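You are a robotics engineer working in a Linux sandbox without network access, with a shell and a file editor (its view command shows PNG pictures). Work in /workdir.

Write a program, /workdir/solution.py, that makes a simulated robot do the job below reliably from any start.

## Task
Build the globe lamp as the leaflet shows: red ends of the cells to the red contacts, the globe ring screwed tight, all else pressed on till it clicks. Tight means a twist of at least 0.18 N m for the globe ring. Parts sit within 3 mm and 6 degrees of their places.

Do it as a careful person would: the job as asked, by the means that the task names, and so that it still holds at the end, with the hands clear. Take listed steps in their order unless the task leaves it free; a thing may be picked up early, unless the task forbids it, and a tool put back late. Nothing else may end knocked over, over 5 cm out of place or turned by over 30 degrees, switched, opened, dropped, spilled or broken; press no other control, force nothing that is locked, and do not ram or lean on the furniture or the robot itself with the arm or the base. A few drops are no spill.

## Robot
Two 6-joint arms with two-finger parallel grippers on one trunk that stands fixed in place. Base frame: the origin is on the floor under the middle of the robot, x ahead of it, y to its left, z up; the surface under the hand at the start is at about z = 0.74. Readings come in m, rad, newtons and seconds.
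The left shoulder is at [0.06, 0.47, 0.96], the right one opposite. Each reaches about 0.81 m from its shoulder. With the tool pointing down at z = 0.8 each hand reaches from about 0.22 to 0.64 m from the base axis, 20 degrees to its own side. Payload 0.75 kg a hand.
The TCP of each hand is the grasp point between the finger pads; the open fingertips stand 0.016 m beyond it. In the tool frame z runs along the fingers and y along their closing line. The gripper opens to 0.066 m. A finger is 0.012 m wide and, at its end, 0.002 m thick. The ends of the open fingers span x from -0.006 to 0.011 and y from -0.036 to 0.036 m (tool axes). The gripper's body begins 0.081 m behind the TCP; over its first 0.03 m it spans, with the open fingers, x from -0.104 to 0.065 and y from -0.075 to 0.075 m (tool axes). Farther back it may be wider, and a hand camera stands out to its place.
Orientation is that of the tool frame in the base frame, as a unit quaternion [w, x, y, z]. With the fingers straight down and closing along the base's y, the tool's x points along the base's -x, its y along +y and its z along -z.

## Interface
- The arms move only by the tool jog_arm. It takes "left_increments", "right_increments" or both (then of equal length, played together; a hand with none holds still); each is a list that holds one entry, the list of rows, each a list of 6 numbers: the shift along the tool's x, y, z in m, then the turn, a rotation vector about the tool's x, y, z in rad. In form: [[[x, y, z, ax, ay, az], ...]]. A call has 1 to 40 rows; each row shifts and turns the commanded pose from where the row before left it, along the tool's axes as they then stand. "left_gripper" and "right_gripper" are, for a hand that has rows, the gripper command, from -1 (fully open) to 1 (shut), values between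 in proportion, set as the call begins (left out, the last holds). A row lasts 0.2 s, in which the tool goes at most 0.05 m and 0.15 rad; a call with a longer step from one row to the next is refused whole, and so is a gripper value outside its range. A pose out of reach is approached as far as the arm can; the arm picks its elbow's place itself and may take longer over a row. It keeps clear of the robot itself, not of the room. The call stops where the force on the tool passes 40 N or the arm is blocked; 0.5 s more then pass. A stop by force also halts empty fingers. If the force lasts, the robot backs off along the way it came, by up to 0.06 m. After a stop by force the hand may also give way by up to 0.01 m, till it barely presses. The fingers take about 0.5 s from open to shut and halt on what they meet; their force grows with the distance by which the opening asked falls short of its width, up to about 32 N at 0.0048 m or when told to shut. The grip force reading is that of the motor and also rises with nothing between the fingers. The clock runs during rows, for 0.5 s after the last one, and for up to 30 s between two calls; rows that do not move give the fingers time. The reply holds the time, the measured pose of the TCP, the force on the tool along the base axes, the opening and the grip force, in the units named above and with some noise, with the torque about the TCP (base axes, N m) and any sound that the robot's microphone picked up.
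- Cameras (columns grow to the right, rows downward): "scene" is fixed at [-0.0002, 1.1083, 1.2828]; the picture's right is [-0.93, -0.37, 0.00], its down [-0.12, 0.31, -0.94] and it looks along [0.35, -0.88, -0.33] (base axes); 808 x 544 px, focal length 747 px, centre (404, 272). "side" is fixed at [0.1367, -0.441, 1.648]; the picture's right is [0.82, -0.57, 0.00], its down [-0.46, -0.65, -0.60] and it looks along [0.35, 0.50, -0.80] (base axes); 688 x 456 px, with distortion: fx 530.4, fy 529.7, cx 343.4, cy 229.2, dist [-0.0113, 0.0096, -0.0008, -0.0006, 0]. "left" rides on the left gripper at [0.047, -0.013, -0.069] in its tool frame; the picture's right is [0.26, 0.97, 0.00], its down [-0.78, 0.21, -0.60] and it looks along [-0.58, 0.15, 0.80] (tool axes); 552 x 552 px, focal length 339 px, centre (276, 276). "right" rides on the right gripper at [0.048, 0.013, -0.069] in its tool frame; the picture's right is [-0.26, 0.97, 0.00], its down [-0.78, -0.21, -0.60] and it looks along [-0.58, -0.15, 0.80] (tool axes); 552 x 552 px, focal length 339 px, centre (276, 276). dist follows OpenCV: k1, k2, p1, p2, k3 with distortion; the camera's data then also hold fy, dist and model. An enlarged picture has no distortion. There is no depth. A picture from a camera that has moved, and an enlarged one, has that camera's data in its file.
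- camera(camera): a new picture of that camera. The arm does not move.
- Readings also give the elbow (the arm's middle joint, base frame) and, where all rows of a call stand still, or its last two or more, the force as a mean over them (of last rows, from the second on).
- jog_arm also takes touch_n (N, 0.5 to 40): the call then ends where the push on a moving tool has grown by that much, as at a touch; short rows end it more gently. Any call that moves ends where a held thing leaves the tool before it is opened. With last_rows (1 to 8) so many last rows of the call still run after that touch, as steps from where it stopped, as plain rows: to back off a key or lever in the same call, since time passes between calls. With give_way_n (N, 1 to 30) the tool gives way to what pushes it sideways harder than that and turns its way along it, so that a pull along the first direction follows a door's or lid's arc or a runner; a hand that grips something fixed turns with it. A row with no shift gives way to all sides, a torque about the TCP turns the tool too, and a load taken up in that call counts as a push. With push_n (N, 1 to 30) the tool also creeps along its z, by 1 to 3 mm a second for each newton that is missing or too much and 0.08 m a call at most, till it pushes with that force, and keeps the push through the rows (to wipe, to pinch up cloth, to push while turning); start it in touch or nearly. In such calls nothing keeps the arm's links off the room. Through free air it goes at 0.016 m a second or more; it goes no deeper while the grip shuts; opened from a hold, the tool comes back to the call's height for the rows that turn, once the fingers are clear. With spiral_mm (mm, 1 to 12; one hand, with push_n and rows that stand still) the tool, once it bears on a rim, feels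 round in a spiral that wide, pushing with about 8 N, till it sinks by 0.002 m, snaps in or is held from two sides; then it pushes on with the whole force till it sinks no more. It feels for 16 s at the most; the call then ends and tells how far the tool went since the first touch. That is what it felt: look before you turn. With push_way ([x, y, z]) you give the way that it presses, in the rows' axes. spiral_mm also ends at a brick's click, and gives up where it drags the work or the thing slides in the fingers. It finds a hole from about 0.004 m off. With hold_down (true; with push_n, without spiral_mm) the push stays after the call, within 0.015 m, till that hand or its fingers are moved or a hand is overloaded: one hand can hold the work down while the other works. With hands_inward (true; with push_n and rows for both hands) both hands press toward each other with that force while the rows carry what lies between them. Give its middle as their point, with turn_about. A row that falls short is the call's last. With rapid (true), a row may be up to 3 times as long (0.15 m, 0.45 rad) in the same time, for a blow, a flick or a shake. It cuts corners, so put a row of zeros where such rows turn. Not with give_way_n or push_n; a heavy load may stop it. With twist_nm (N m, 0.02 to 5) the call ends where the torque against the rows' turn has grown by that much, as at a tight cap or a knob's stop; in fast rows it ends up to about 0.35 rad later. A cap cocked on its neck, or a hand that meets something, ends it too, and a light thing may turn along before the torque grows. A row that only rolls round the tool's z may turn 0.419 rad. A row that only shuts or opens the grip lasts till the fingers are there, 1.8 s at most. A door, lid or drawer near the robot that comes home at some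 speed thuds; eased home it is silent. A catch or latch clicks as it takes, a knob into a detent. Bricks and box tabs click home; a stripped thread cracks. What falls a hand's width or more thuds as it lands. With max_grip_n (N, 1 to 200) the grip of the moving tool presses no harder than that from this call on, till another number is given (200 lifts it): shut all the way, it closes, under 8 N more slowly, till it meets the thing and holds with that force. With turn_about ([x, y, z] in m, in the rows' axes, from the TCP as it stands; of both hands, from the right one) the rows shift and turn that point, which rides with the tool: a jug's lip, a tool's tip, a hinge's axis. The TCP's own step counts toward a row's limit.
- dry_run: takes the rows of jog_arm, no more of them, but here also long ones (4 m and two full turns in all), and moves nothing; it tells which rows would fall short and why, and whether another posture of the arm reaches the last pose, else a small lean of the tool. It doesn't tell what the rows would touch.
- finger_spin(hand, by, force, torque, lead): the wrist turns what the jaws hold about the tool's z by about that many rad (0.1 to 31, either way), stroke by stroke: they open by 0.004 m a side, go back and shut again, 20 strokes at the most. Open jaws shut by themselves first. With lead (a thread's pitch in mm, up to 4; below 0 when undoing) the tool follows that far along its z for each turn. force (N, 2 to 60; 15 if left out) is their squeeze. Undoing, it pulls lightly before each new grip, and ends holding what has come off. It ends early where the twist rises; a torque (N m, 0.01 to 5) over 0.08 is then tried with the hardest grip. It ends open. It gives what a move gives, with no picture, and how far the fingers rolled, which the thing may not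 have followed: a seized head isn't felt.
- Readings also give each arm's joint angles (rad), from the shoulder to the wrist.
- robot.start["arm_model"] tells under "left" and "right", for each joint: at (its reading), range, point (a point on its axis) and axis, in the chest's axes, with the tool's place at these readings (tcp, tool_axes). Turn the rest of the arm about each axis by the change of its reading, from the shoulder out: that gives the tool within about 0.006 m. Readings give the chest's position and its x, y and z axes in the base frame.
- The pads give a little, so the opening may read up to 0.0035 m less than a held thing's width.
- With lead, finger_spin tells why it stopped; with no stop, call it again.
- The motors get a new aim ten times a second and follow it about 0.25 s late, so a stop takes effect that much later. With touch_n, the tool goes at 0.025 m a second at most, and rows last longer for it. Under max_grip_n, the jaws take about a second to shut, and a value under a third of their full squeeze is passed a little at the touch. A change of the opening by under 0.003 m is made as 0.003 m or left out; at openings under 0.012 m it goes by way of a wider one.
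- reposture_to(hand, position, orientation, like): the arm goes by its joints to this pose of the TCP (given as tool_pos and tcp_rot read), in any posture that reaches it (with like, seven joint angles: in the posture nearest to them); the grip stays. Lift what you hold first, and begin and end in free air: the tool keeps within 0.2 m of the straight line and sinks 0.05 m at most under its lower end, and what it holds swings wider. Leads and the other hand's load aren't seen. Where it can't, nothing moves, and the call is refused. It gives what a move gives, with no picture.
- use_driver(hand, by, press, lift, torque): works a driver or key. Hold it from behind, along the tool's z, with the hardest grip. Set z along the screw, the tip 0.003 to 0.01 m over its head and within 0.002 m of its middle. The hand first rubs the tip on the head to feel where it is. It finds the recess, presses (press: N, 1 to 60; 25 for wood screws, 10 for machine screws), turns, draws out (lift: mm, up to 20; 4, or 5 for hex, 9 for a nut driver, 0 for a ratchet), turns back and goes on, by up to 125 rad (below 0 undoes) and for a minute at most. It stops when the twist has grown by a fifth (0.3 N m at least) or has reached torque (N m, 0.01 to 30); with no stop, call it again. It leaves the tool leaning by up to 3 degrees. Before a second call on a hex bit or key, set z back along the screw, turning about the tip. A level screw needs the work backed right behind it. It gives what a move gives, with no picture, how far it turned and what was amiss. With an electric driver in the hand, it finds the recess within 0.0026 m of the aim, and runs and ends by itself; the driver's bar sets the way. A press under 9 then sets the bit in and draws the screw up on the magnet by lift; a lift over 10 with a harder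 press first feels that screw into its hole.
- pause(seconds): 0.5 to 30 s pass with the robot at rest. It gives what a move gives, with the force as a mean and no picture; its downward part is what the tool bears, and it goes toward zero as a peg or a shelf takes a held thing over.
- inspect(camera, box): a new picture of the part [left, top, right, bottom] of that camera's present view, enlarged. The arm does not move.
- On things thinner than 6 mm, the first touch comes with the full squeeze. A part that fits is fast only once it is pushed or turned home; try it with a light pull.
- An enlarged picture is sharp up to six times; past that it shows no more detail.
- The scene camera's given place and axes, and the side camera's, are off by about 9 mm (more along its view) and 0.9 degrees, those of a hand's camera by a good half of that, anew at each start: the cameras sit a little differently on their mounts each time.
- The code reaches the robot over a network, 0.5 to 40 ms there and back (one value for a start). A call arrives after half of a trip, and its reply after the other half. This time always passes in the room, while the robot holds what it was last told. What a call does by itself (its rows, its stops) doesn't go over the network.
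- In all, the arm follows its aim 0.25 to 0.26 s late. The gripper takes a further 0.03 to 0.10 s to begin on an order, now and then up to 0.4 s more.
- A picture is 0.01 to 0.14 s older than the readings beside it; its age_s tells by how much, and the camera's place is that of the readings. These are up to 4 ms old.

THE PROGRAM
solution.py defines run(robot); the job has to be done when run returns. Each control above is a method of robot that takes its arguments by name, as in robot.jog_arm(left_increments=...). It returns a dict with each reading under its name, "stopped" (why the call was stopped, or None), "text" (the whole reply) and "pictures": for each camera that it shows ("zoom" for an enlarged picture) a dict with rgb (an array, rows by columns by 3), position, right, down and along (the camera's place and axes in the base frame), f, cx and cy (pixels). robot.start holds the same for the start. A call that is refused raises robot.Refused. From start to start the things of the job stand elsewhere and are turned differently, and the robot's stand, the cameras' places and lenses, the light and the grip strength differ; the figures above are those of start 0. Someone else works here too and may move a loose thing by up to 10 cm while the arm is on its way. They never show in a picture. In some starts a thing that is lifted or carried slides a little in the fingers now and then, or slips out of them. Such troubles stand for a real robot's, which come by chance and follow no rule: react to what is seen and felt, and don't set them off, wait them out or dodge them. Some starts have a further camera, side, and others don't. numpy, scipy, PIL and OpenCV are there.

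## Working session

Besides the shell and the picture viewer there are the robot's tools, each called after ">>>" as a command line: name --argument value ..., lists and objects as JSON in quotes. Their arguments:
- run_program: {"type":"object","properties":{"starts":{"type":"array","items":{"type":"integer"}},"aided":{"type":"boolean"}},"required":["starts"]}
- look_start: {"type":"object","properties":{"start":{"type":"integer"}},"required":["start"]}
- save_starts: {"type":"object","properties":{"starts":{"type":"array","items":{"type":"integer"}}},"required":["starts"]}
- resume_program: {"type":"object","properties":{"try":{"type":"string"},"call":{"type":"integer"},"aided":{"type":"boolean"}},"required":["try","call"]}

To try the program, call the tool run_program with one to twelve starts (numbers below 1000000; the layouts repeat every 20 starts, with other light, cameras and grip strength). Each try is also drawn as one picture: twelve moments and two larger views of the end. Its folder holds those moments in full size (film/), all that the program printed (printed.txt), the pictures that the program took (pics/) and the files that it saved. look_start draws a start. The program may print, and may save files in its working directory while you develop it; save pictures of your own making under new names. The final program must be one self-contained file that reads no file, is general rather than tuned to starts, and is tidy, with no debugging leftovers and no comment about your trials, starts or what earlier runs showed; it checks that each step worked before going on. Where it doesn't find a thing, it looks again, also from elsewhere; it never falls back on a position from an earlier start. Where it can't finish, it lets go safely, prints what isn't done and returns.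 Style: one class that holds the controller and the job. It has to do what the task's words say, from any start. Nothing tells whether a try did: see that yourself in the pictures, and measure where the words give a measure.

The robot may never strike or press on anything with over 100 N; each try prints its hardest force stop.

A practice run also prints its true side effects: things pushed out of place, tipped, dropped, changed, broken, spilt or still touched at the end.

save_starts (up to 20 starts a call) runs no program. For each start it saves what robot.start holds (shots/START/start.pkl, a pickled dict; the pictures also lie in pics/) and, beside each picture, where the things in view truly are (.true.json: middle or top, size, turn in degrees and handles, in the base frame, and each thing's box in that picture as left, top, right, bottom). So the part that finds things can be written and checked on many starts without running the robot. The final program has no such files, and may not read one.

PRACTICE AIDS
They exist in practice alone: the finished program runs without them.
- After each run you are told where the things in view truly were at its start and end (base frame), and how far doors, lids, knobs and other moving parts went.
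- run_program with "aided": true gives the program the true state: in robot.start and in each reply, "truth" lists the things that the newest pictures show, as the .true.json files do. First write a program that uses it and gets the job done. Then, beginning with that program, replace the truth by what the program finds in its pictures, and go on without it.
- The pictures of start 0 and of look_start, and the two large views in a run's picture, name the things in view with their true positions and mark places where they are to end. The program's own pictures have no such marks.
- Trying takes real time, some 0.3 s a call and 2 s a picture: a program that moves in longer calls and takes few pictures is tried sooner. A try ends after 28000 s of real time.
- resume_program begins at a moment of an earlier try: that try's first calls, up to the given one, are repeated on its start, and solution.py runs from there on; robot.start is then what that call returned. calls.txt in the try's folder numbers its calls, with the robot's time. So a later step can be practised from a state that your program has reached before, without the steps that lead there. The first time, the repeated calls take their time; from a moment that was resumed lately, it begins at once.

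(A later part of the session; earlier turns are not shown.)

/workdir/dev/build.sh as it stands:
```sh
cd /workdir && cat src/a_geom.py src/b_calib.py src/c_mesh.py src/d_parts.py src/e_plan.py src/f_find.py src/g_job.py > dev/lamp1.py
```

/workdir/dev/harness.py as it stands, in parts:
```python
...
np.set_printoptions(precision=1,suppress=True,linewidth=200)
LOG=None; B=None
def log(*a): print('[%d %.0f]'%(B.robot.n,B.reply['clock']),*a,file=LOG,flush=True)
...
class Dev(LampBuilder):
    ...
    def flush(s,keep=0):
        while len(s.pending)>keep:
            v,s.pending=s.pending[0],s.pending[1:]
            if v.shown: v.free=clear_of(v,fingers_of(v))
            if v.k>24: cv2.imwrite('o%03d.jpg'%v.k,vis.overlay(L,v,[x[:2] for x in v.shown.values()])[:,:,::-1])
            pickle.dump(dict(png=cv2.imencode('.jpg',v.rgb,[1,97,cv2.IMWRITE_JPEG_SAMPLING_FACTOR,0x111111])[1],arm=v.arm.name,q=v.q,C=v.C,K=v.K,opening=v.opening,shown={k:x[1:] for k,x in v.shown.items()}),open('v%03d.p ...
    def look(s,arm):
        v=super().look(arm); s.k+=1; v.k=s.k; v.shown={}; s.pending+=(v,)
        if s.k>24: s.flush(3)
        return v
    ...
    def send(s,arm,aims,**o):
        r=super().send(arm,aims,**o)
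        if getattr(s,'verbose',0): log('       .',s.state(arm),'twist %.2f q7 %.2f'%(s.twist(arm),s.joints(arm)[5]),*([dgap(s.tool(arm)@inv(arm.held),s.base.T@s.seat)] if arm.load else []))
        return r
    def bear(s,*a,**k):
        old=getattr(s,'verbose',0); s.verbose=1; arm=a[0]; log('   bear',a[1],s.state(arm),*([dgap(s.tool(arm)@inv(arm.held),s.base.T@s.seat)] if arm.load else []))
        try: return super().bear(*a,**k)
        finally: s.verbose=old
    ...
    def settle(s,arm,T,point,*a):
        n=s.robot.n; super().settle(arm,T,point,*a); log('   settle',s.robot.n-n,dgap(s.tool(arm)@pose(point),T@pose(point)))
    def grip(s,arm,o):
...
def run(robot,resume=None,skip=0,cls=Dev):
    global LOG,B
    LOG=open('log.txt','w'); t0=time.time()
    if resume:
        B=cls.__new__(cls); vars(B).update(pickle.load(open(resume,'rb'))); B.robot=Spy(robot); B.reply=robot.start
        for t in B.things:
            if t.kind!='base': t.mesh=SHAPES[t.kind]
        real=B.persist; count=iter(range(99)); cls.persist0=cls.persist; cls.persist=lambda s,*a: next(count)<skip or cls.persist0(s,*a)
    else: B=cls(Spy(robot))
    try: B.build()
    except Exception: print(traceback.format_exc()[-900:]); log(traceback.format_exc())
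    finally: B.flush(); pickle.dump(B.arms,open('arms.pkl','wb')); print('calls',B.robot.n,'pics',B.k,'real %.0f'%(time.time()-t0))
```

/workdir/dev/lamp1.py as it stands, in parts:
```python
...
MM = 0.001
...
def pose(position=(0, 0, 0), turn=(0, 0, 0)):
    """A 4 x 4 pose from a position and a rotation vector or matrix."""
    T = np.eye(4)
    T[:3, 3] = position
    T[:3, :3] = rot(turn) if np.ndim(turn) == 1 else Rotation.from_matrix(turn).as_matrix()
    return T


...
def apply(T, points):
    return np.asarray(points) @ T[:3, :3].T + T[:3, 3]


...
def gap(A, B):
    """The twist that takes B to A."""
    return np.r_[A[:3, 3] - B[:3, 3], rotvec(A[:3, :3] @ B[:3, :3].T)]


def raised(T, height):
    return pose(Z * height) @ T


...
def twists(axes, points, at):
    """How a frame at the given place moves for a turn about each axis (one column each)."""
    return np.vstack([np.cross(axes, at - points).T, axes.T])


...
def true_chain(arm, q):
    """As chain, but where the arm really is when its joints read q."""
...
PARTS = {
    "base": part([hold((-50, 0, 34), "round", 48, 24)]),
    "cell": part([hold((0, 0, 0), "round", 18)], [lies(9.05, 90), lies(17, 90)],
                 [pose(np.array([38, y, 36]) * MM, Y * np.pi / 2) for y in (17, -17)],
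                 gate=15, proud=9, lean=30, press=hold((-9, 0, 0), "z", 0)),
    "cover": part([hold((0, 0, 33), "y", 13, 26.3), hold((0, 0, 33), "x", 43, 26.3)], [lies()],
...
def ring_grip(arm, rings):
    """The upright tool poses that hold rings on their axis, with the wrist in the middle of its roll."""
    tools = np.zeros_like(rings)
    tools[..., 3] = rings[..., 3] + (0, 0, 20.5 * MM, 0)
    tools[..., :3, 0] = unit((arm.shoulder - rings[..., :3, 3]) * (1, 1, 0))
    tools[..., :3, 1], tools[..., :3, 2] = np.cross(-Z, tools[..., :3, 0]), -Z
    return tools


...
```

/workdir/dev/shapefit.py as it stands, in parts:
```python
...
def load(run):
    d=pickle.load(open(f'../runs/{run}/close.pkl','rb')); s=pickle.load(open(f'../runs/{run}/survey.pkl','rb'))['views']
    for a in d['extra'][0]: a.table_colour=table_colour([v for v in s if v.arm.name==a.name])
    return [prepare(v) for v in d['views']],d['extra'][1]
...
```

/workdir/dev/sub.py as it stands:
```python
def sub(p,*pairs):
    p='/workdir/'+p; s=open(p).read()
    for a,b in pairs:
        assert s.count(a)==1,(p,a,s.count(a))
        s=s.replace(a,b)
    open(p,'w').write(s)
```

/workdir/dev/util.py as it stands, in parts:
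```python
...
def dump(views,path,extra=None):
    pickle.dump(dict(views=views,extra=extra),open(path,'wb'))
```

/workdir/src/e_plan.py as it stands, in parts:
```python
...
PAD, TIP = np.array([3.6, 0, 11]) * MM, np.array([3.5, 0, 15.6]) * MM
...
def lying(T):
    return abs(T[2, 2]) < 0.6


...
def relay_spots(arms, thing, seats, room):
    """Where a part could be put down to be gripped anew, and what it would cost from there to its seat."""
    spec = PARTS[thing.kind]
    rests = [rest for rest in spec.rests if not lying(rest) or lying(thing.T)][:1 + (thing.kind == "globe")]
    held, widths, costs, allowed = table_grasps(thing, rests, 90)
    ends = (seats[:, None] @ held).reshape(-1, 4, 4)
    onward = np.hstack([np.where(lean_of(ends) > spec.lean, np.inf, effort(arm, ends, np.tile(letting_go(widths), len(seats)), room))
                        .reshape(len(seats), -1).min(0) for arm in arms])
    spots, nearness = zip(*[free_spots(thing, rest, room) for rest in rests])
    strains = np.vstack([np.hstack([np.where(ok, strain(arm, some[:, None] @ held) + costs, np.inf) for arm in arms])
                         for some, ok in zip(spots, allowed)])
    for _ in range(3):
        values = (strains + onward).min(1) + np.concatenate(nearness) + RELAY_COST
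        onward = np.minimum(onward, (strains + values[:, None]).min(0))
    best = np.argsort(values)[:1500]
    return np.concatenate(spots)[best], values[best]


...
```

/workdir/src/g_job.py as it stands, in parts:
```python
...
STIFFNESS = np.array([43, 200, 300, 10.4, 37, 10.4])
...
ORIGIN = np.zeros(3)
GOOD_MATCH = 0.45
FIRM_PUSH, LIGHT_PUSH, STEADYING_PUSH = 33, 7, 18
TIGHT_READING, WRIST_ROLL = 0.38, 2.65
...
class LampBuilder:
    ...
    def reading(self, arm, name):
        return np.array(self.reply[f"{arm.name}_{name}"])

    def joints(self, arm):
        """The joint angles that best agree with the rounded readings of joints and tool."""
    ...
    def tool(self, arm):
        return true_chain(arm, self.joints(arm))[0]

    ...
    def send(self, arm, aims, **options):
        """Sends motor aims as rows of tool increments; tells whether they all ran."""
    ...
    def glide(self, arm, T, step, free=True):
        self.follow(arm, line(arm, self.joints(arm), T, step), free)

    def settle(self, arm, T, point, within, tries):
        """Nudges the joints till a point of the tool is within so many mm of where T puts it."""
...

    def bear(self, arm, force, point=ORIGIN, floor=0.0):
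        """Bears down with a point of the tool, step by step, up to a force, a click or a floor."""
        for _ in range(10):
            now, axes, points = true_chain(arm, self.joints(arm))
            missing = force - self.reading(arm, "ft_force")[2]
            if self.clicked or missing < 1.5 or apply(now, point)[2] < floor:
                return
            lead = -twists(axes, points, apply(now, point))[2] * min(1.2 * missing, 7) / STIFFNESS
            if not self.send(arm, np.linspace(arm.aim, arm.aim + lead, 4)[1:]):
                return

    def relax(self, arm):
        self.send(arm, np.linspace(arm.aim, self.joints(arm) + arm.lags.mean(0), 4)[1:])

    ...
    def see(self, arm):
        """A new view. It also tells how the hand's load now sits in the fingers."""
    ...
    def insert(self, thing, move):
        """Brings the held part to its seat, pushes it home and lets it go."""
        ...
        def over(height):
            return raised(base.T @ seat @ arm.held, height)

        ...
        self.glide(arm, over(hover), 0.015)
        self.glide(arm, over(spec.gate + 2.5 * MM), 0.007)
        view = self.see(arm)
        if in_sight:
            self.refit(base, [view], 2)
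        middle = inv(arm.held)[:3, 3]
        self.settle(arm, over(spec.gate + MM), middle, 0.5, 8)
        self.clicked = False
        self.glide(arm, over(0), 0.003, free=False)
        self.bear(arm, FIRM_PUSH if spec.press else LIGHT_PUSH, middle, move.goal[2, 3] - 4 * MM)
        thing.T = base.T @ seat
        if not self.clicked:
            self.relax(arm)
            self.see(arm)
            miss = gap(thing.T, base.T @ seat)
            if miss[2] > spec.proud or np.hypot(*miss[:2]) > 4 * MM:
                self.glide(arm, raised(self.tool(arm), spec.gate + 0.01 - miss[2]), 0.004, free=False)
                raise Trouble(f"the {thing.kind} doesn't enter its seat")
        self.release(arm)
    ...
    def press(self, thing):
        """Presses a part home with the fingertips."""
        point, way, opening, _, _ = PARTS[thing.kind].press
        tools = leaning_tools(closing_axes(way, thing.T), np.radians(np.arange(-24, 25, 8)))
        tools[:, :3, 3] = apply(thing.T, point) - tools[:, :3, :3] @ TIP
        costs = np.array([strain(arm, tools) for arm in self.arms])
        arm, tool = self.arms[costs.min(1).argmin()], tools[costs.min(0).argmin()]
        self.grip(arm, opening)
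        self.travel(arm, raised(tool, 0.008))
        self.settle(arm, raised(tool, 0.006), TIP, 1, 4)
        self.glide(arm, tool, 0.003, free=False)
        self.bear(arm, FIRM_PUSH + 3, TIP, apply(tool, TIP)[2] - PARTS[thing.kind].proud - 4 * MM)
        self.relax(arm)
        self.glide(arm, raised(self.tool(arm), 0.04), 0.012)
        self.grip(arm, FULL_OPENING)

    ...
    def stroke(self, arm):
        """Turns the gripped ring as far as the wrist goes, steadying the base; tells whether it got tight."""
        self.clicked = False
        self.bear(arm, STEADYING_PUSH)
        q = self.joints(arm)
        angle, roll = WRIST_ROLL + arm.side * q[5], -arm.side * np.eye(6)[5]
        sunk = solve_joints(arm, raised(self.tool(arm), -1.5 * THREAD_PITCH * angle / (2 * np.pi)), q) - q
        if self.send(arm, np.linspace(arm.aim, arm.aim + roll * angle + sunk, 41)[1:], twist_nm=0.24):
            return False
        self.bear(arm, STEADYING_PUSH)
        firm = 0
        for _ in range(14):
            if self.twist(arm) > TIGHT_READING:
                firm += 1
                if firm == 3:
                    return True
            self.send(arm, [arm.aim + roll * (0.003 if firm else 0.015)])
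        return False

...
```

View /workdir/dev/a.jpg

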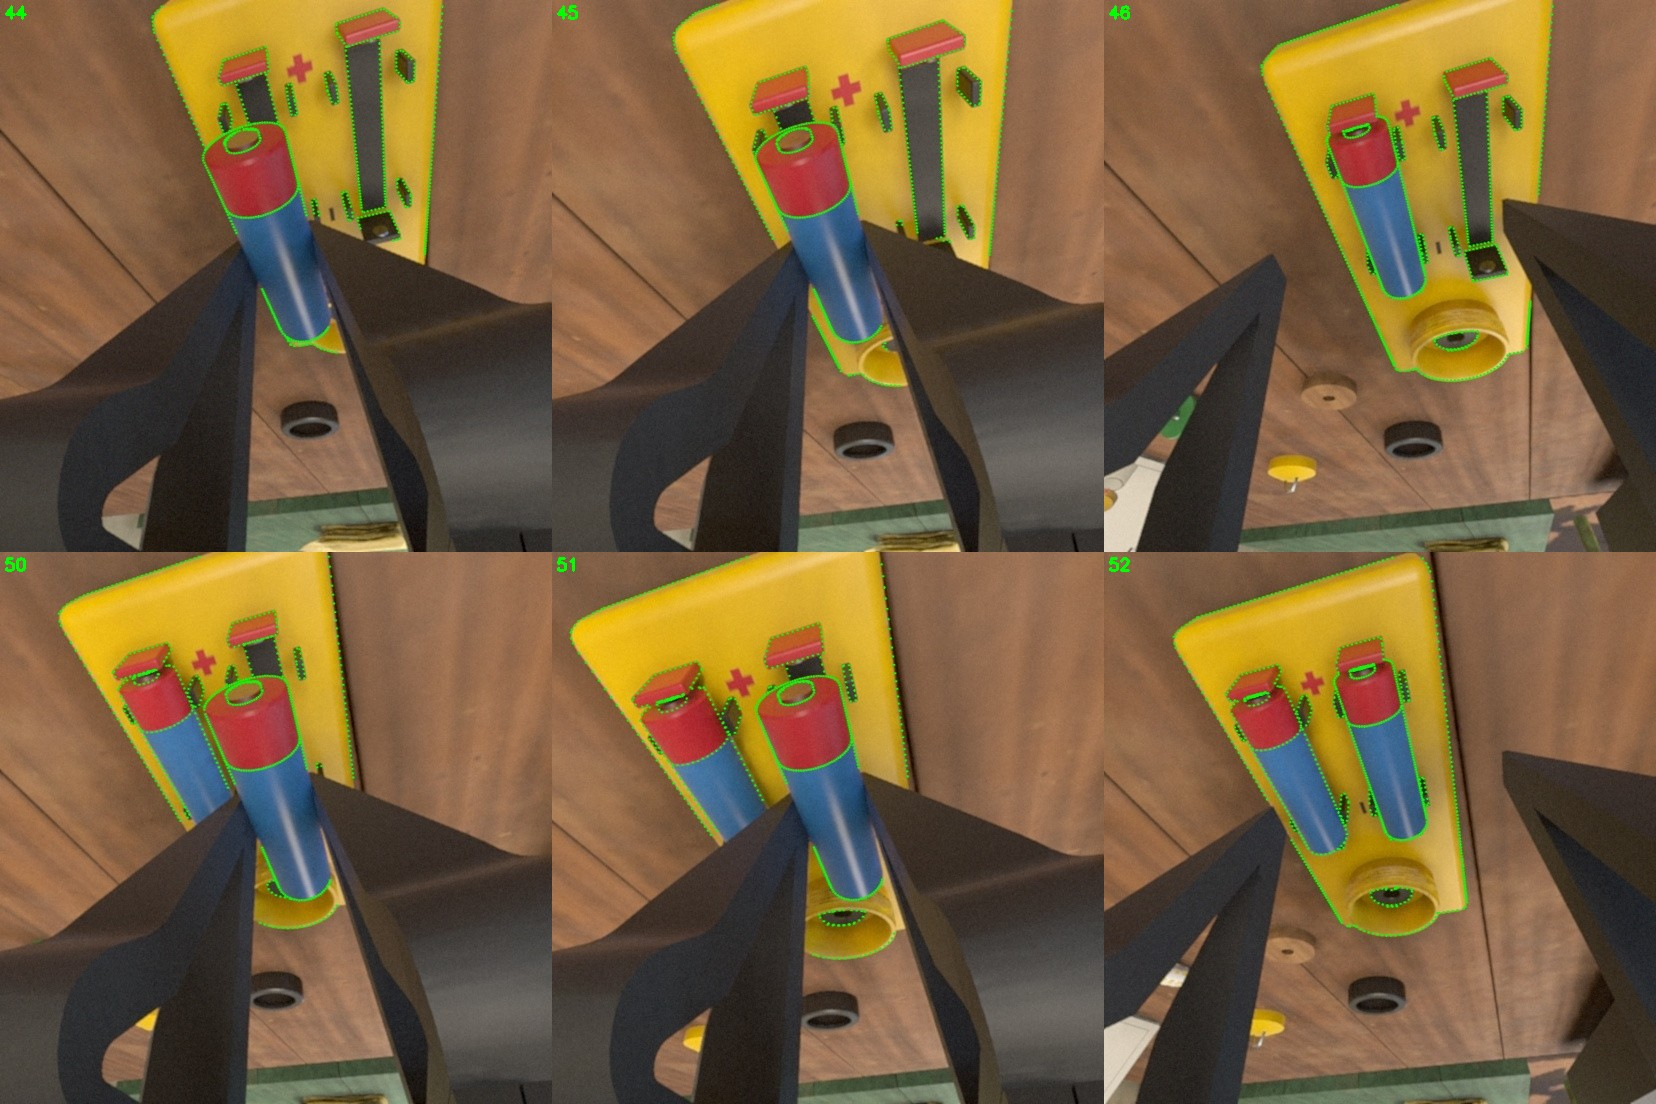

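```bash
cd /workdir/dev && python3 - <<'EOF'
from sub import sub
s=open('/workdir/src/g_job.py').read()
a=s.index('    def bear('); b=s.index('    def relax(')
s=s[:a]+'''    def bear(self, arm, T, point, force, depth):
        """Takes a point of the tool step by step down the vertical through where T puts it,
        till it bears with a force, something clicks, or it is a depth beyond."""
        lags, before = arm.lags.copy(), np.inf
        try:
            for _ in range(30):
                now, axes, points = true_chain(arm, self.joints(arm))
                height, missing = apply(now - T, point)[2], force - self.reading(arm, "ft_force")[2]
                if self.clicked or missing < 1 or height < -depth or self.reply["stopped"]:
                    return
                if before - height > 0.7 * MM and height > 0:
                    self.settle(arm, raised(T, height - 2.5 * MM), point, 0.5, 1)
                else:
                    self.settle(arm, raised(T, height), point, 0.7, 1)
                    lead = -twists(axes, points, apply(now, point))[2] * min(missing, 4) / STIFFNESS
                    arm.lags = arm.lags + lead
                    self.send(arm, [arm.aim + lead / 2, arm.aim + lead])
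                before = height
        finally:
            arm.lags = lags

'''+s[b:]
open('/workdir/src/g_job.py','w').write(s)
sub('src/g_job.py',('''        self.glide(arm, over(0), 0.003, free=False)
        self.bear(arm, FIRM_PUSH if spec.press else LIGHT_PUSH, middle, move.goal[2, 3] - 4 * MM)
''','''        self.bear(arm, over(0), middle, FIRM_PUSH if spec.press else LIGHT_PUSH, 2.5 * MM)
'''),('''        self.glide(arm, tool, 0.003, free=False)
        self.bear(arm, FIRM_PUSH + 3, TIP, apply(tool, TIP)[2] - PARTS[thing.kind].proud - 4 * MM)
''','''        self.bear(arm, tool, TIP, FIRM_PUSH + 3, PARTS[thing.kind].proud + 4 * MM)
'''),('FIRM_PUSH, LIGHT_PUSH, STEADYING_PUSH = 33, 7, 18','FIRM_PUSH, LIGHT_PUSH, STEADYING_PUSH = 33, 14, 18'),('for _ in range(30):\n                now','for _ in range(45):\n                now'))
s=open('/workdir/src/g_job.py').read()
s=s.replace('self.bear(arm, STEADYING_PUSH)','self.bear(arm, self.tool(arm), ORIGIN, STEADYING_PUSH, 7 * MM)').replace(''' or height < -depth or self.reply["stopped"]:''',' or height < -depth:').replace('''                    self.send(arm, [arm.aim + lead / 2, arm.aim + lead])
''','''                    if not self.send(arm, [arm.aim + lead / 2, arm.aim + lead]):
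                        return
''')
open('/workdir/src/g_job.py','w').write(s)
sub('src/e_plan.py',('''    rests = [rest for rest in spec.rests if not lying(rest) or lying(thing.T)][:1 + (thing.kind == "globe")]
''','''    rests = spec.rests if lying(thing.T) and not lying(spec.rests[0]) else spec.rests[:1]
'''))
sub('dev/harness.py',('''        r=super().send(arm,aims,**o)
''','''        r=super().send(arm,aims,**o); DATA.append((s.robot.n,arm.name,arm.aim,s.joints(arm),s.reading(arm,'ft_force'),s.reading(arm,'ft_torque'),arm.lags.copy()))
'''),('LOG=None;','DATA=[]; LOG=None;'),("finally: B.flush();","finally: B.flush(); pickle.dump(DATA,open('data.pkl','wb'));"),
("        if s.k>24: s.flush(3)","        d=gap(true_chain(arm,v.q)[0],s.tool(arm))[:3]*1000\n        if abs(d).max()>0.3: log('   crept',d)\n        if s.k>24: s.flush(3)"),
("n=s.robot.n; super().settle(arm,T,point,*a); log(","n=s.robot.n; super().settle(arm,T,point,*a); getattr(s,'verbose',0) or log("),
("log('   bear',a[1],","log('   bear',a[3],"))
EOF
sh build.sh; cat > ../solution.py <<'EOF'
import sys; sys.path.insert(0,'/workdir/dev')
import harness
from harness import *
class D(Dev):
    def bear(s,arm,T,point,force,depth):
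        if arm.load and arm.load.kind=='stick' and not hasattr(s,'once'):
            s.once=1
            for off in ((0,0.003),(0.0015,0),(0,0)):
                T1=pose((*off,0))@T; log('offset',off)
                s.glide(arm,raised(T1,0.008),0.005); s.settle(arm,raised(T1,0.007),point,0.5,6)
                super().bear(arm,T1,point,13 if off[1] else 10,depth)
                if s.clicked or off==(0,0): return
                s.relax(arm); s.see(arm); s.glide(arm,raised(s.tool(arm),0.006),0.004)
        else: super().bear(arm,T,point,force,depth)
def run(robot): harness.run(robot,'/workdir/runs/024_start28/state194.pkl',4,D)
EOF
```

```text
(no output)
```

>>> resume_program --try "024_start28" --call 194

```text
start 28: the program ran to its end; ended at 817 s after 291 calls; force stops 0; side effects: none; picture: runs/025_start28/film.png
truly, at the start (base frame, m): lamp base middle [0.445, 0.046, 0.761], turned -169.0 degrees; lamp globe middle [0.617, -0.082, 0.78], turned -134.0 degrees; lamp cell middle [0.426, -0.215, 0.757], turned -60.0 degrees; lamp cell middle [0.464, -0.193, 0.757], turned -60.0 degrees; cell cover middle [0.62, -0.235, 0.759], turned 47.0 degrees; light stick middle [0.556, 0.157, 0.753], turned 169.0 degrees; globe ring middle [0.395, 0.277, 0.749], turned -151.0 degrees; lamp hat middle [0.548, 0.325, 0.756], turned -158.0 degrees; cell rest middle [0.444, -0.205, 0.746], turned -60.0 degrees; wooden ring middle [0.441, 0.161, 0.745], turned -87.0 degrees
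truly, at the end (base frame, m): lamp base middle [0.337, 0.037, 0.761], turned -85.0 degrees; lamp globe middle [0.333, 0.088, 0.817], turned -105.0 degrees; lamp cell middle [0.324, -0.002, 0.776], turned -84.0 degrees; lamp cell middle [0.358, 0.001, 0.776], turned -85.0 degrees; cell cover middle [0.341, 0.0, 0.784], turned 95.0 degrees; light stick middle [0.334, 0.088, 0.791], turned 20.0 degrees; globe ring middle [0.334, 0.087, 0.779], turned 174.0 degrees; lamp hat middle [0.333, 0.088, 0.865], turned 95.0 degrees; cell rest middle [0.444, -0.205, 0.746], turned -60.0 degrees
Trouble: the stick doesn't enter its seat
The lamp is built.
calls 291 pics 100 real 671
```

```bash
cd /workdir/runs/025_start28 && cut -c1-170 log.txt | grep -v "s8 q" | sed 's/left tool//;s/right tool//;s/twist.*q7 [-0-9.]* \[/[/' | head -150
```

```text
[1 377] ========== mount ('stick',) checkpoint 1
[1 377] PICK stick left cost 2.8 w 17 lean 48>52 [556.7 134.7  16.5] tilt 100.3 yaw 97.3 -> [336.   76.2  30.4] tilt 0.2 yaw -134.7
[5 387]      match stick pic [61] s6 q 0.88 col 0.77 [ 0.6 -2.5  1.5] [-1.1 -0.3 -0.6]
[7 389]      match stick pic [62] s2 q 0.84 col 0.75 [-0.6  1.4  0.3] [-0.1 -0.1  0.3]
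[12 395]    settle 3 [ 0.2 -0.4  1.1] [-0.5  0.2 -0.2]
[13 396]    shut  [553.4 165.3  24.1] F [ 8.  -2.2  0.4] open 15.6
[15 398]      match stick pic [63] s2 q 0.64 col 0.58 [-0.  -0.6  0.3] [-0.2 -0.   0.1]
[15 398] INSERT stick left cost 1.3 w 17 lean 49>52 [553.1 134.7  35.6] tilt 101.1 yaw 97.1 -> [336.   76.2  30.4] tilt 0.2 yaw -119.7
[18 408]    crept [-0.3  0.3 -0. ]
[18 408]      match stick pic [64] s2 q 0.74 col 0.65 [-0.  -0.1 -0.5] [ 0.4 -0.6 -0.1]
[18 408]      match base pic [64] s6 q 0.68 col 0.50 [-0.2 -1.4  0.4] [-0.   0.1 -0. ]
[21 414]      match stick pic [65] s2 q 0.67 col 0.66 [0.1 0.1 0.5] [-0.3  0.3  0. ]
[21 414]      match base pic [65] s2 q 0.66 col 0.56 [ 1.1 -0.7  0.3] [ 0.   0.  -0.3]
[22 415]    settle 1 [ 0.2 -0.  -1.3] [ 0.  -0.3  0.1]
[22 415] offset (0, 0.003)
[25 418]    settle 2 [-0.4 -0.   1. ] [-0.2  0.3  0.2]
[25 418]    bear 13  [342.9  87.7  69.7] F [ 5.3 -4.2 -8.6] open 15.6 [-0.4  3.   8. ] [-0.2  0.3  0.2]
[26 419]        .  [344.1  87.1  68.7] F [ 3.4 -2.   4.8] open 15.6 [1.  2.2 7. ] [-0.5 -0.2  0.4]
[27 420]        .  [344.2  87.5  67. ] F [ 0.8 -2.   6. ] open 15.6 [1.3 2.7 5.2] [-0.5 -0.5  0.3]
[28 421]        .  [343.4  86.5  66.1] F [-7.9  4.4  7.6] open 15.6 [0.4 1.7 4.4] [-0.4 -0.2  0.4]
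[29 422]        .  [343.4  86.6  66.1] F [-3.4  2.8 11.4] open 15.6 [0.4 1.7 4.4] [-0.5 -0.2  0.4]
[30 423]        .  [343.1  86.4  66.4] F [ 7.  -6.7 -6.3] open 15.6 [0.4 1.8 4.5] [-0.1 -0.9  0. ]
[31 424]        .  [342.5  87.4  66.5] F [ 3.8 -4.2 -3.2] open 15.6 [-0.1  3.1  4.5] [ 0.3 -1.2 -0.4]
[32 425]        .  [342.7  87.7  66.2] F [-6.5  1.8  9. ] open 15.6 [-0.3  3.2  4.3] [ 0.1 -0.4 -0.1]
[33 426]        .  [342.8  87.7  66.2] F [-3.9 -1.9 16.5] open 15.6 [-0.2  3.3  4.3] [ 0.2 -0.4 -0.3]
[35 427]      match stick pic [66] s2 q 0.64 col 0.65 [-0.1 -0.1 -0.6] [ 0.3 -0.5  0. ]
[36 429] offset (0.0015, 0)
[39 432]    settle 2 [-0.1  0.4 -0.9] [ 0.5 -0.   0.1]
[39 432]    bear 10  [344.5  84.7  68. ] F [ 1.1 -0.7  3.4] open 15.6 [1.3 0.4 5.6] [ 0.8 -0.5  0.1]
[40 433]        .  [343.7  84.8  66.3] F [-2.2  2.9  7.2] open 15.6 [0.5 0.4 3.8] [ 0.8 -0.6 -0.1]
[41 434]        .  [344.3  84.4  66. ] F [-5.6  7.  12.7] open 15.6 [ 1.  -0.2  3.6] [ 0.3 -0.5 -0. ]
[43 435]    crept [-0.4  0.3  0. ]
[43 435]      match stick pic [67] s2 q 0.66 col 0.65 [0.1 0.2 0.3] [ 0.1  0.2 -0.1]
[44 437] offset (0, 0)
[47 440]    settle 2 [-0.3  0.3 -0.5] [ 0.1 -0.1  0.2]
[47 440]    bear 10  [342.8  84.8  68.3] F [ 5.1 -1.5  4.6] open 15.6 [-0.3  0.4  6.2] [ 0.5 -0.3  0.1]
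[48 441]        .  [342.4  84.8  66.6] F [-0.5  2.6  7.3] open 15.6 [-0.8  0.3  4.6] [ 0.5 -0.2  0.1]
[49 442]        .  [342.3  84.6  65.7] F [-2.1  5.2 11. ] open 15.6 [-0.9  0.1  3.7] [ 0.2 -0.3 -0. ]
[51 443]    crept [-0.3  0.  -0. ]
[51 443]      match stick pic [68] s2 q 0.65 col 0.66 [0.  0.  0.2] [-0.1  0.2 -0.1]
[52 445] TROUBLE the stick doesn't enter its seat
[52 445] INSERT stick left cost 1.3 w 17 lean 52>53 [336.1  74.3  35. ] tilt 0.5 yaw -120.0 -> [337.3  74.1  31.1] tilt 0.2 yaw -135.0
[54 448]    crept [-0.2  0.4  0. ]
[54 448]      match stick pic [69] s2 q 0.76 col 0.69 [-0.3 -0.1 -0.6] [ 0.2 -0.3 -0.1]
[54 448]      match base pic [69] s6 q 0.61 col 0.45 [-2.   4.6  0.2] [-0.   0.   0.8]
[57 452]      match stick pic [70] s2 q 0.68 col 0.68 [0.1 0.1 0.3] [-0.1  0.1 -0.1]
[57 452]      match base pic [70] s2 q 0.59 col 0.53 [ 0.9 -0.7 -0.4] [-0.  -0.   0.1]
[65 461]    settle 8 [-0.3  0.2 -0.4] [-0.2 -0.3 -0.5]
[65 461]    bear 33  [343.6  87.2  68.5] F [-11.8   9.1   6.2] open 15.6 [-0.3  0.2  6.6] [-0.2 -0.3 -0.5]
[66 462]        .  [344.5  86.6  66.6] F [-11.2   7.5   7.1] open 15.6 [ 0.7 -0.4  4.8] [-0.2 -0.3 -0.1]
[67 462]        .  [344.9  86.3  66.1] F [-6.4  4.5  6.9] open 15.6 [ 1.1 -0.7  4.3] [-0.2 -0.3  0.1]
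[68 463]        .  [344.6  87.5  65.9] F [-12.4   7.5   6.4] open 15.6 [0.6 0.5 4.1] [-0.2 -0.  -0.1]
[69 464]        .  [343.9  87.9  65.1] F [-10.7   2.8  12.3] open 15.6 [0.1 1.2 3.2] [ 0.  -0.6 -1.1]
[70 465]        .  [343.7  86.5  63.7] F [-10.4   4.4  17.2] open 15.6 [ 0.  -0.   1.7] [ 0.5 -0.6 -0.7]
[71 466]        .  [343.9  87.   62.9] F [-7.4  2.  18.2] open 15.6 [-0.2  0.1  1. ] [-0.2 -0.  -0.7]
[72 466]    ** jog_arm {'heard': 'snap'}
[72 467]        .  [344.   87.4  60.6] F [-12.6   2.3  24.5] open 15.6 [ 0.3  0.7 -1.4] [ 0.2 -0.8 -1.4]
[77 474]      match base pic [71] s3 q 0.74 col 0.69 [-0.6  0.6 -0.6] [-0.1 -0.  -0.2]
[77 474]      match stick pic [71] s3 q 0.64 col 0.72 [0.6 0.6 0.4] [-1.2 -0.4 -0.9]
[78 476] ========== mount ('globe',) checkpoint 78
[78 476] PICK globe right cost 1.7 w 42 lean 32>32 [614.7 -85.3   0.3] tilt 0.0 yaw -26.0 -> [334.9  78.6  37.3] tilt 0.2 yaw 0.7
[82 485]    crept [ 0.3 -0.1  0.6]
[82 485]      match globe pic [72] s6 q 1.00 col 0.99 [0.1 0.6 0.4] [-0.  -0.  -0.1]
[84 487]      match globe pic [73] s2 q 1.00 col 0.99 [-0.2 -0.5  0.3] [-0. -0. -0.]
[88 494]    settle 2 [-0.6  1.  -0. ] [-0.3  0.3 -0.2]
[89 495]    shut  [611.3 -85.8  28. ] F [-3.3 -2.6  4.5] open 40.3
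[91 497]    crept [ 0.2 -0.1  0.6]
[91 497]      match globe pic [74] s2 q 1.00 col 0.99 [-0.3 -0.  -0.8] [ 0.6 -1.6  0.2]
[91 497] INSERT globe right cost 0.4 w 42 lean 31>30 [613.2 -85.7  25. ] tilt 1.4 yaw -26.4 -> [334.9  78.6  37.3] tilt 0.2 yaw 0.7
[93 503]    crept [0.5 0.1 0.3]
[93 503]      match globe pic [75] s2 q 0.84 col 0.99 [-0.3 -0.4 -0.2] [-1.7  1.2 -0.1]
[93 503]      match base pic [75] s6 q 0.78 col 0.92 [-0.7  0.1 -0.1] [-0.  -0.   0.2]
[96 508]    crept [0.  0.1 0.4]
[96 508]      match globe pic [76] s2 q 0.82 col 0.99 [-0.1 -0.1  0. ] [-0.1  0.1 -0.2]
[96 508]      match base pic [76] s2 q 0.48 col 0.65 [0.3 0.2 0.2] [0.  0.  0.5]
[104 517]    settle 8 [-0.5  1.9 -0.3] [ 0.6 -0.5 -0.3]
[104 517]    bear 14  [332.3  78.   72.3] F [-2.5 -8.7  3.8] open 40.3 [-0.5  1.9  7.2] [ 0.6 -0.5 -0.3]
[105 518]        .  [331.4  76.7  69.4] F [-2.4 -2.1  5. ] open 40.3 [-1.5  0.3  4.2] [ 0.1 -0.3 -0.2]
[106 518]        .  [333.6  76.2  67.8] F [-3.  -4.1  4.2] open 40.3 [ 0.7 -0.2  2.6] [ 0.2 -0.4 -0.1]
[107 519]        .  [333.3  75.8  65.2] F [-6.1 -9.5  5.6] open 40.3 [ 0.2 -0.5 -0. ] [ 0.2 -0.  -0.3]
[108 520]        .  [333.5  76.3  65.2] F [-5.  -9.6  8.3] open 40.3 [0.4 0.1 0. ] [ 0.4 -0.  -0.2]
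[109 521]        .  [333.3  75.9  65.1] F [-1.6 -3.8 12.5] open 40.3 [ 0.2 -0.4 -0.1] [ 0.2  0.  -0.4]
[110 522]        .  [333.   75.5  64.8] F [-4.3 -8.6 13.5] open 40.3 [-0.  -1.  -0.4] [-0.1  0.  -0.3]
[112 523]    crept [0.3 0.4 0.5]
[112 523]      match globe pic [77] s2 q 0.86 col 0.99 [-0. -0.  0.] [-0.3  0.1 -0.2]
[117 531]    crept [0.4 0.2 0.4]
[117 531]      match base pic [78] s3 q 0.83 col 0.97 [ 1.   0.3 -0.3] [-0.  -0.  -0.5]
[117 531]      match globe pic [78] s3 q 0.99 col 0.99 [-1.  -1.4  1.8] [-0.1 -0.2  0.1]
[118 533] ========== mount ('ring',) checkpoint 118
[118 533] PICK ring left cost 0.4 w 58 lean 8>8 [393.7 275.    0.6] tilt 0.3 yaw -10.7 -> [335.4  79.2  36.1] tilt 0.2 yaw -44.1
[122 542]      match ring pic [79] s6 q 0.65 col 0.86 [ 2.1 -2.1 -0.3] [ 0.   0.  -1.5]
[124 544]      match ring pic [80] s2 q 0.58 col 0.86 [-0.3  1.   0.3] [ 0.  -0.  -0.4]
[127 547]    settle 1 [ 0.7  0.1 -0.1] [-0.2 -0.1 -0.2]
[128 548]    shut  [398.8 273.6  20.1] F [-8.9  6.4  4.5] open 56.8
[130 550]    crept [-0.1  0.4  0.1]
[130 550]      match ring pic [81] s2 q 0.86 col 0.83 [ 0.5 -0.5  0.6] [ 0.2 -0.5 -0.2]
[130 550] INSERT ring left cost 0.3 w 58 lean 8>7 [397.5 274.8  31.6] tilt 0.4 yaw -13.1 -> [335.4  79.2  36.1] tilt 0.2 yaw -44.1
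[132 555]      match ring pic [82] s2 q 0.91 col 0.84 [ 0.1 -0.1 -0.1] [-0.2  0.1 -0.1]
[132 555]      match base pic [82] s6 q 0.95 col 0.91 [-0.8 -1.2  0.3] [0.1 0.  0.1]
[135 560]      match ring pic [83] s2 q 0.89 col 0.80 [-0.  0.  0.] [ 0.1 -0.2 -0.3]
[135 560]      match base pic [83] s2 q 0.95 col 0.93 [0.2 0.  0.2] [ 0.  -0.   0.1]
[136 564]    settle 1 [-0.1  0.1 -1. ] [ 0.3 -0.1 -0.5]
[136 564]    bear 14  [336.2  76.  124.4] F [-2.   3.   2.6] open 56.8 [-0.1  0.1 69. ] [ 0.3 -0.1 -0.5]
[137 565]        .  [336.4  74.6 121.7] F [0.4 0.2 4.3] open 56.8 [ 0.2 -1.3 66.3] [ 0.2 -0.2  0.1]
[138 566]        .  [337.6  76.7 120. ] F [ 0.5 -3.6  5.4] open 56.8 [ 1.3  0.9 64.6] [ 0.5 -0.  -0.1]
[139 567]        .  [336.   76.3 116.8] F [ 0.4 -1.2  5.1] open 56.8 [-0.5  0.4 61.4] [0.5 0.7 0.3]
[140 568]        .  [337.4  75.  116.5] F [ 10.7 -16.4  -4.7] open 56.8 [ 1.1 -1.1 61.1] [-0.3  0.1  0.1]
[141 568]        .  [336.2  76.6 116.2] F [  9.5 -15.   -5.7] open 56.8 [-0.2  0.7 60.8] [0.1 0.4 0. ]
[142 569]        .  [334.8  78.9 114.9] F [  8.2 -12.9  -2.8] open 56.8 [-1.7  3.1 59.5] [ 0.5  0.6 -0.1]
[143 570]        .  [333.6  78.  104.1] F [-3.5  5.2  2.8] open 56.8 [-3.   2.3 48.7] [ 0.9  1.  -0.5]
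[144 571]        .  [338.1  76.3 102.2] F [ 1.7 -1.2  4.8] open 56.8 [ 1.9  0.5 46.8] [ 0.6 -0.4  0. ]
[145 572]        .  [334.7  77.   98.4] F [ 3.3 -3.3  5.2] open 56.8 [-1.6  1.1 43. ] [ 0.3  0.2 -0.2]
[146 573]        .  [335.2  76.8  95.6] F [ 0.8 -1.5  5.2] open 56.8 [-1.2  0.9 40.2] [ 0.2  0.3 -0. ]
[147 574]        .  [335.8  76.   92.4] F [-2.   1.5  4.3] open 56.8 [-0.5  0.  37. ] [-0.   0.1  0. ]
[148 575]        .  [335.9  76.5  88.1] F [-5.5  7.   4. ] open 56.8 [-0.5  0.6 32.7] [ 0.3  0.2 -0. ]
[149 576]        .  [336.1  76.3  84.5] F [-6.4  7.5  3.6] open 56.8 [-0.2  0.4 29.1] [ 0.3  0.3 -0. ]
[150 577]        .  [336.9  76.1  82.5] F [-5.5  5.   3. ] open 56.8 [ 0.6  0.1 27.1] [0.2 0.2 0.1]
[151 578]        .  [336.1  75.2  80. ] F [-1.4  3.   3.5] open 56.8 [-0.2 -0.7 24.5] [ 0.2  0.2 -0.1]
[152 579]        .  [337.7  75.   79.4] F [ 0.6 -2.4  5.4] open 56.8 [ 1.4 -0.9 23.9] [ 0.  -0.  -0.3]
[153 580]        .  [336.4  75.8  78.6] F [-1.4  1.4  3.4] open 56.8 [-0.1 -0.1 23.2] [0.2 0.5 0.2]
[154 580]        .  [334.1  77.3  74.6] F [ 2.7 -3.   5.2] open 56.8 [-2.5  1.5 19.2] [0.7 1.1 0.1]
[155 581]        .  [335.5  77.4  69.5] F [ 2.5 -3.6  4.8] open 56.8 [-1.   1.4 14.1] [0.  0.5 0.2]
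[156 582]        .  [336.2  78.4  62.4] F [ 2.8 -3.   5. ] open 56.8 [-0.2  2.5  6.9] [0.3 0.2 0.1]
[157 583]        .  [335.2  76.4  57.9] F [1.2 0.6 5.2] open 56.8 [-1.   0.5  2.4] [ 0.2 -0.  -0.2]
[158 584]        .  [335.1  76.1  55.6] F [-4.6  5.   9.2] open 56.8 [-1.2  0.1  0.2] [ 0.1  0.1 -0.4]
[159 585]        .  [335.2  76.1  55.6] F [-6.6  7.1 12.1] open 56.8 [-1.1  0.1  0.2] [ 0.1  0.1 -0.4]
[160 586]        .  [335.2  76.1  55.6] F [-6.8  8.  14.5] open 56.8 [-1.1  0.1  0.1] [ 0.1  0.1 -0.4]
[161 587]        .  [335.3  76.   55.4] F [-0.7 -2.  20.1] open 56.8 [-1.  0. -0.] [-0.   0.  -0.3]
[163 588]    crept [0.4 0.1 0.1]
[163 588]      match ring pic [84] s2 q 0.80 col 0.70 [-0.2  0.1  2. ] [-1.4 -1.3  0.1]
[168 595]      match base pic [85] s3 q 0.95 col 0.93 [-0.6  0.7  0.1] [-0.3 -0.2  0.7]
[168 595]      match ring pic [85] s3 q 0.77 col 0.70 [-0.1 -0.4  0.4] [-0.8 -0.2 -0.6]
[169 598] ========== tighten () checkpoint 169
[172 606]      match ring pic [86] s2 q 0.79 col 0.67 [ 0.2 -0.5  1.8] [ 1.   0.4 -0. ]
[172 606]    ring height 35.6 base [334.2  30.5   0.1] tilt 0.1 yaw -88.4
[174 609]      match ring pic [87] s2 q 0.86 col 0.77 [ 0.3 -0.4  0.4] [0.7 0.3 0.1]
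[174 609]    ring height 35.9 base [334.8  29.8   0.1] tilt 0.1 yaw -88.2
[178 614]    settle 3 [ 0.1  0.4 -0.1] [-0.1  0.2 -0. ]
[179 616]    shut  [333.6  79.9  56.5] F [  6.7 -11.5  -0.2] open 56.8
[179 616]    bear 18  [333.6  79.9  56.5] F [  6.7 -11.5  -0.2] open 56.8
[180 616]        .  [333.7  79.9  56.4] F [ 10.7 -15.2   0.2] open 56.8 twist 0.01 q7 2.66
[181 617]        .  [333.6  79.9  56.4] F [ 0.8 -1.8 -0.2] open 56.8 twist 0.02 q7 2.66
[182 618]        .  [333.3  80.2  56.5] F [ 1.9 -4.6  0.9] open 56.8 twist 0.10 q7 2.66
[183 619]        .  [333.3  80.2  56.4] F [ 2.2 -3.5  6.1] open 56.8 twist -0.03 q7 2.66
[184 620]        .  [333.3  80.1  56.3] F [ 2.6 -5.4 10.5] open 56.8 twist -0.00 q7 2.66
[185 621]        .  [333.3  80.2  56.3] F [-3.3  2.8 13.7] open 56.8 twist -0.01 q7 2.66
[186 622]        .  [333.3  80.1  56.3] F [ 5.  -6.8 18.3] open 56.8 twist 0.05 q7 2.66
[187 630]        .  [332.3  80.   54.2] F [-3.6  3.6 17.3] open 56.8 twist 0.10 q7 -2.64
[191 634]    crept [-0.4  0.1 -0.1]
[191 634]      match ring pic [88] s2 q 0.75 col 0.77 [ 0.4 -0.5 -1.6] [0.3 0.5 0. ]
```

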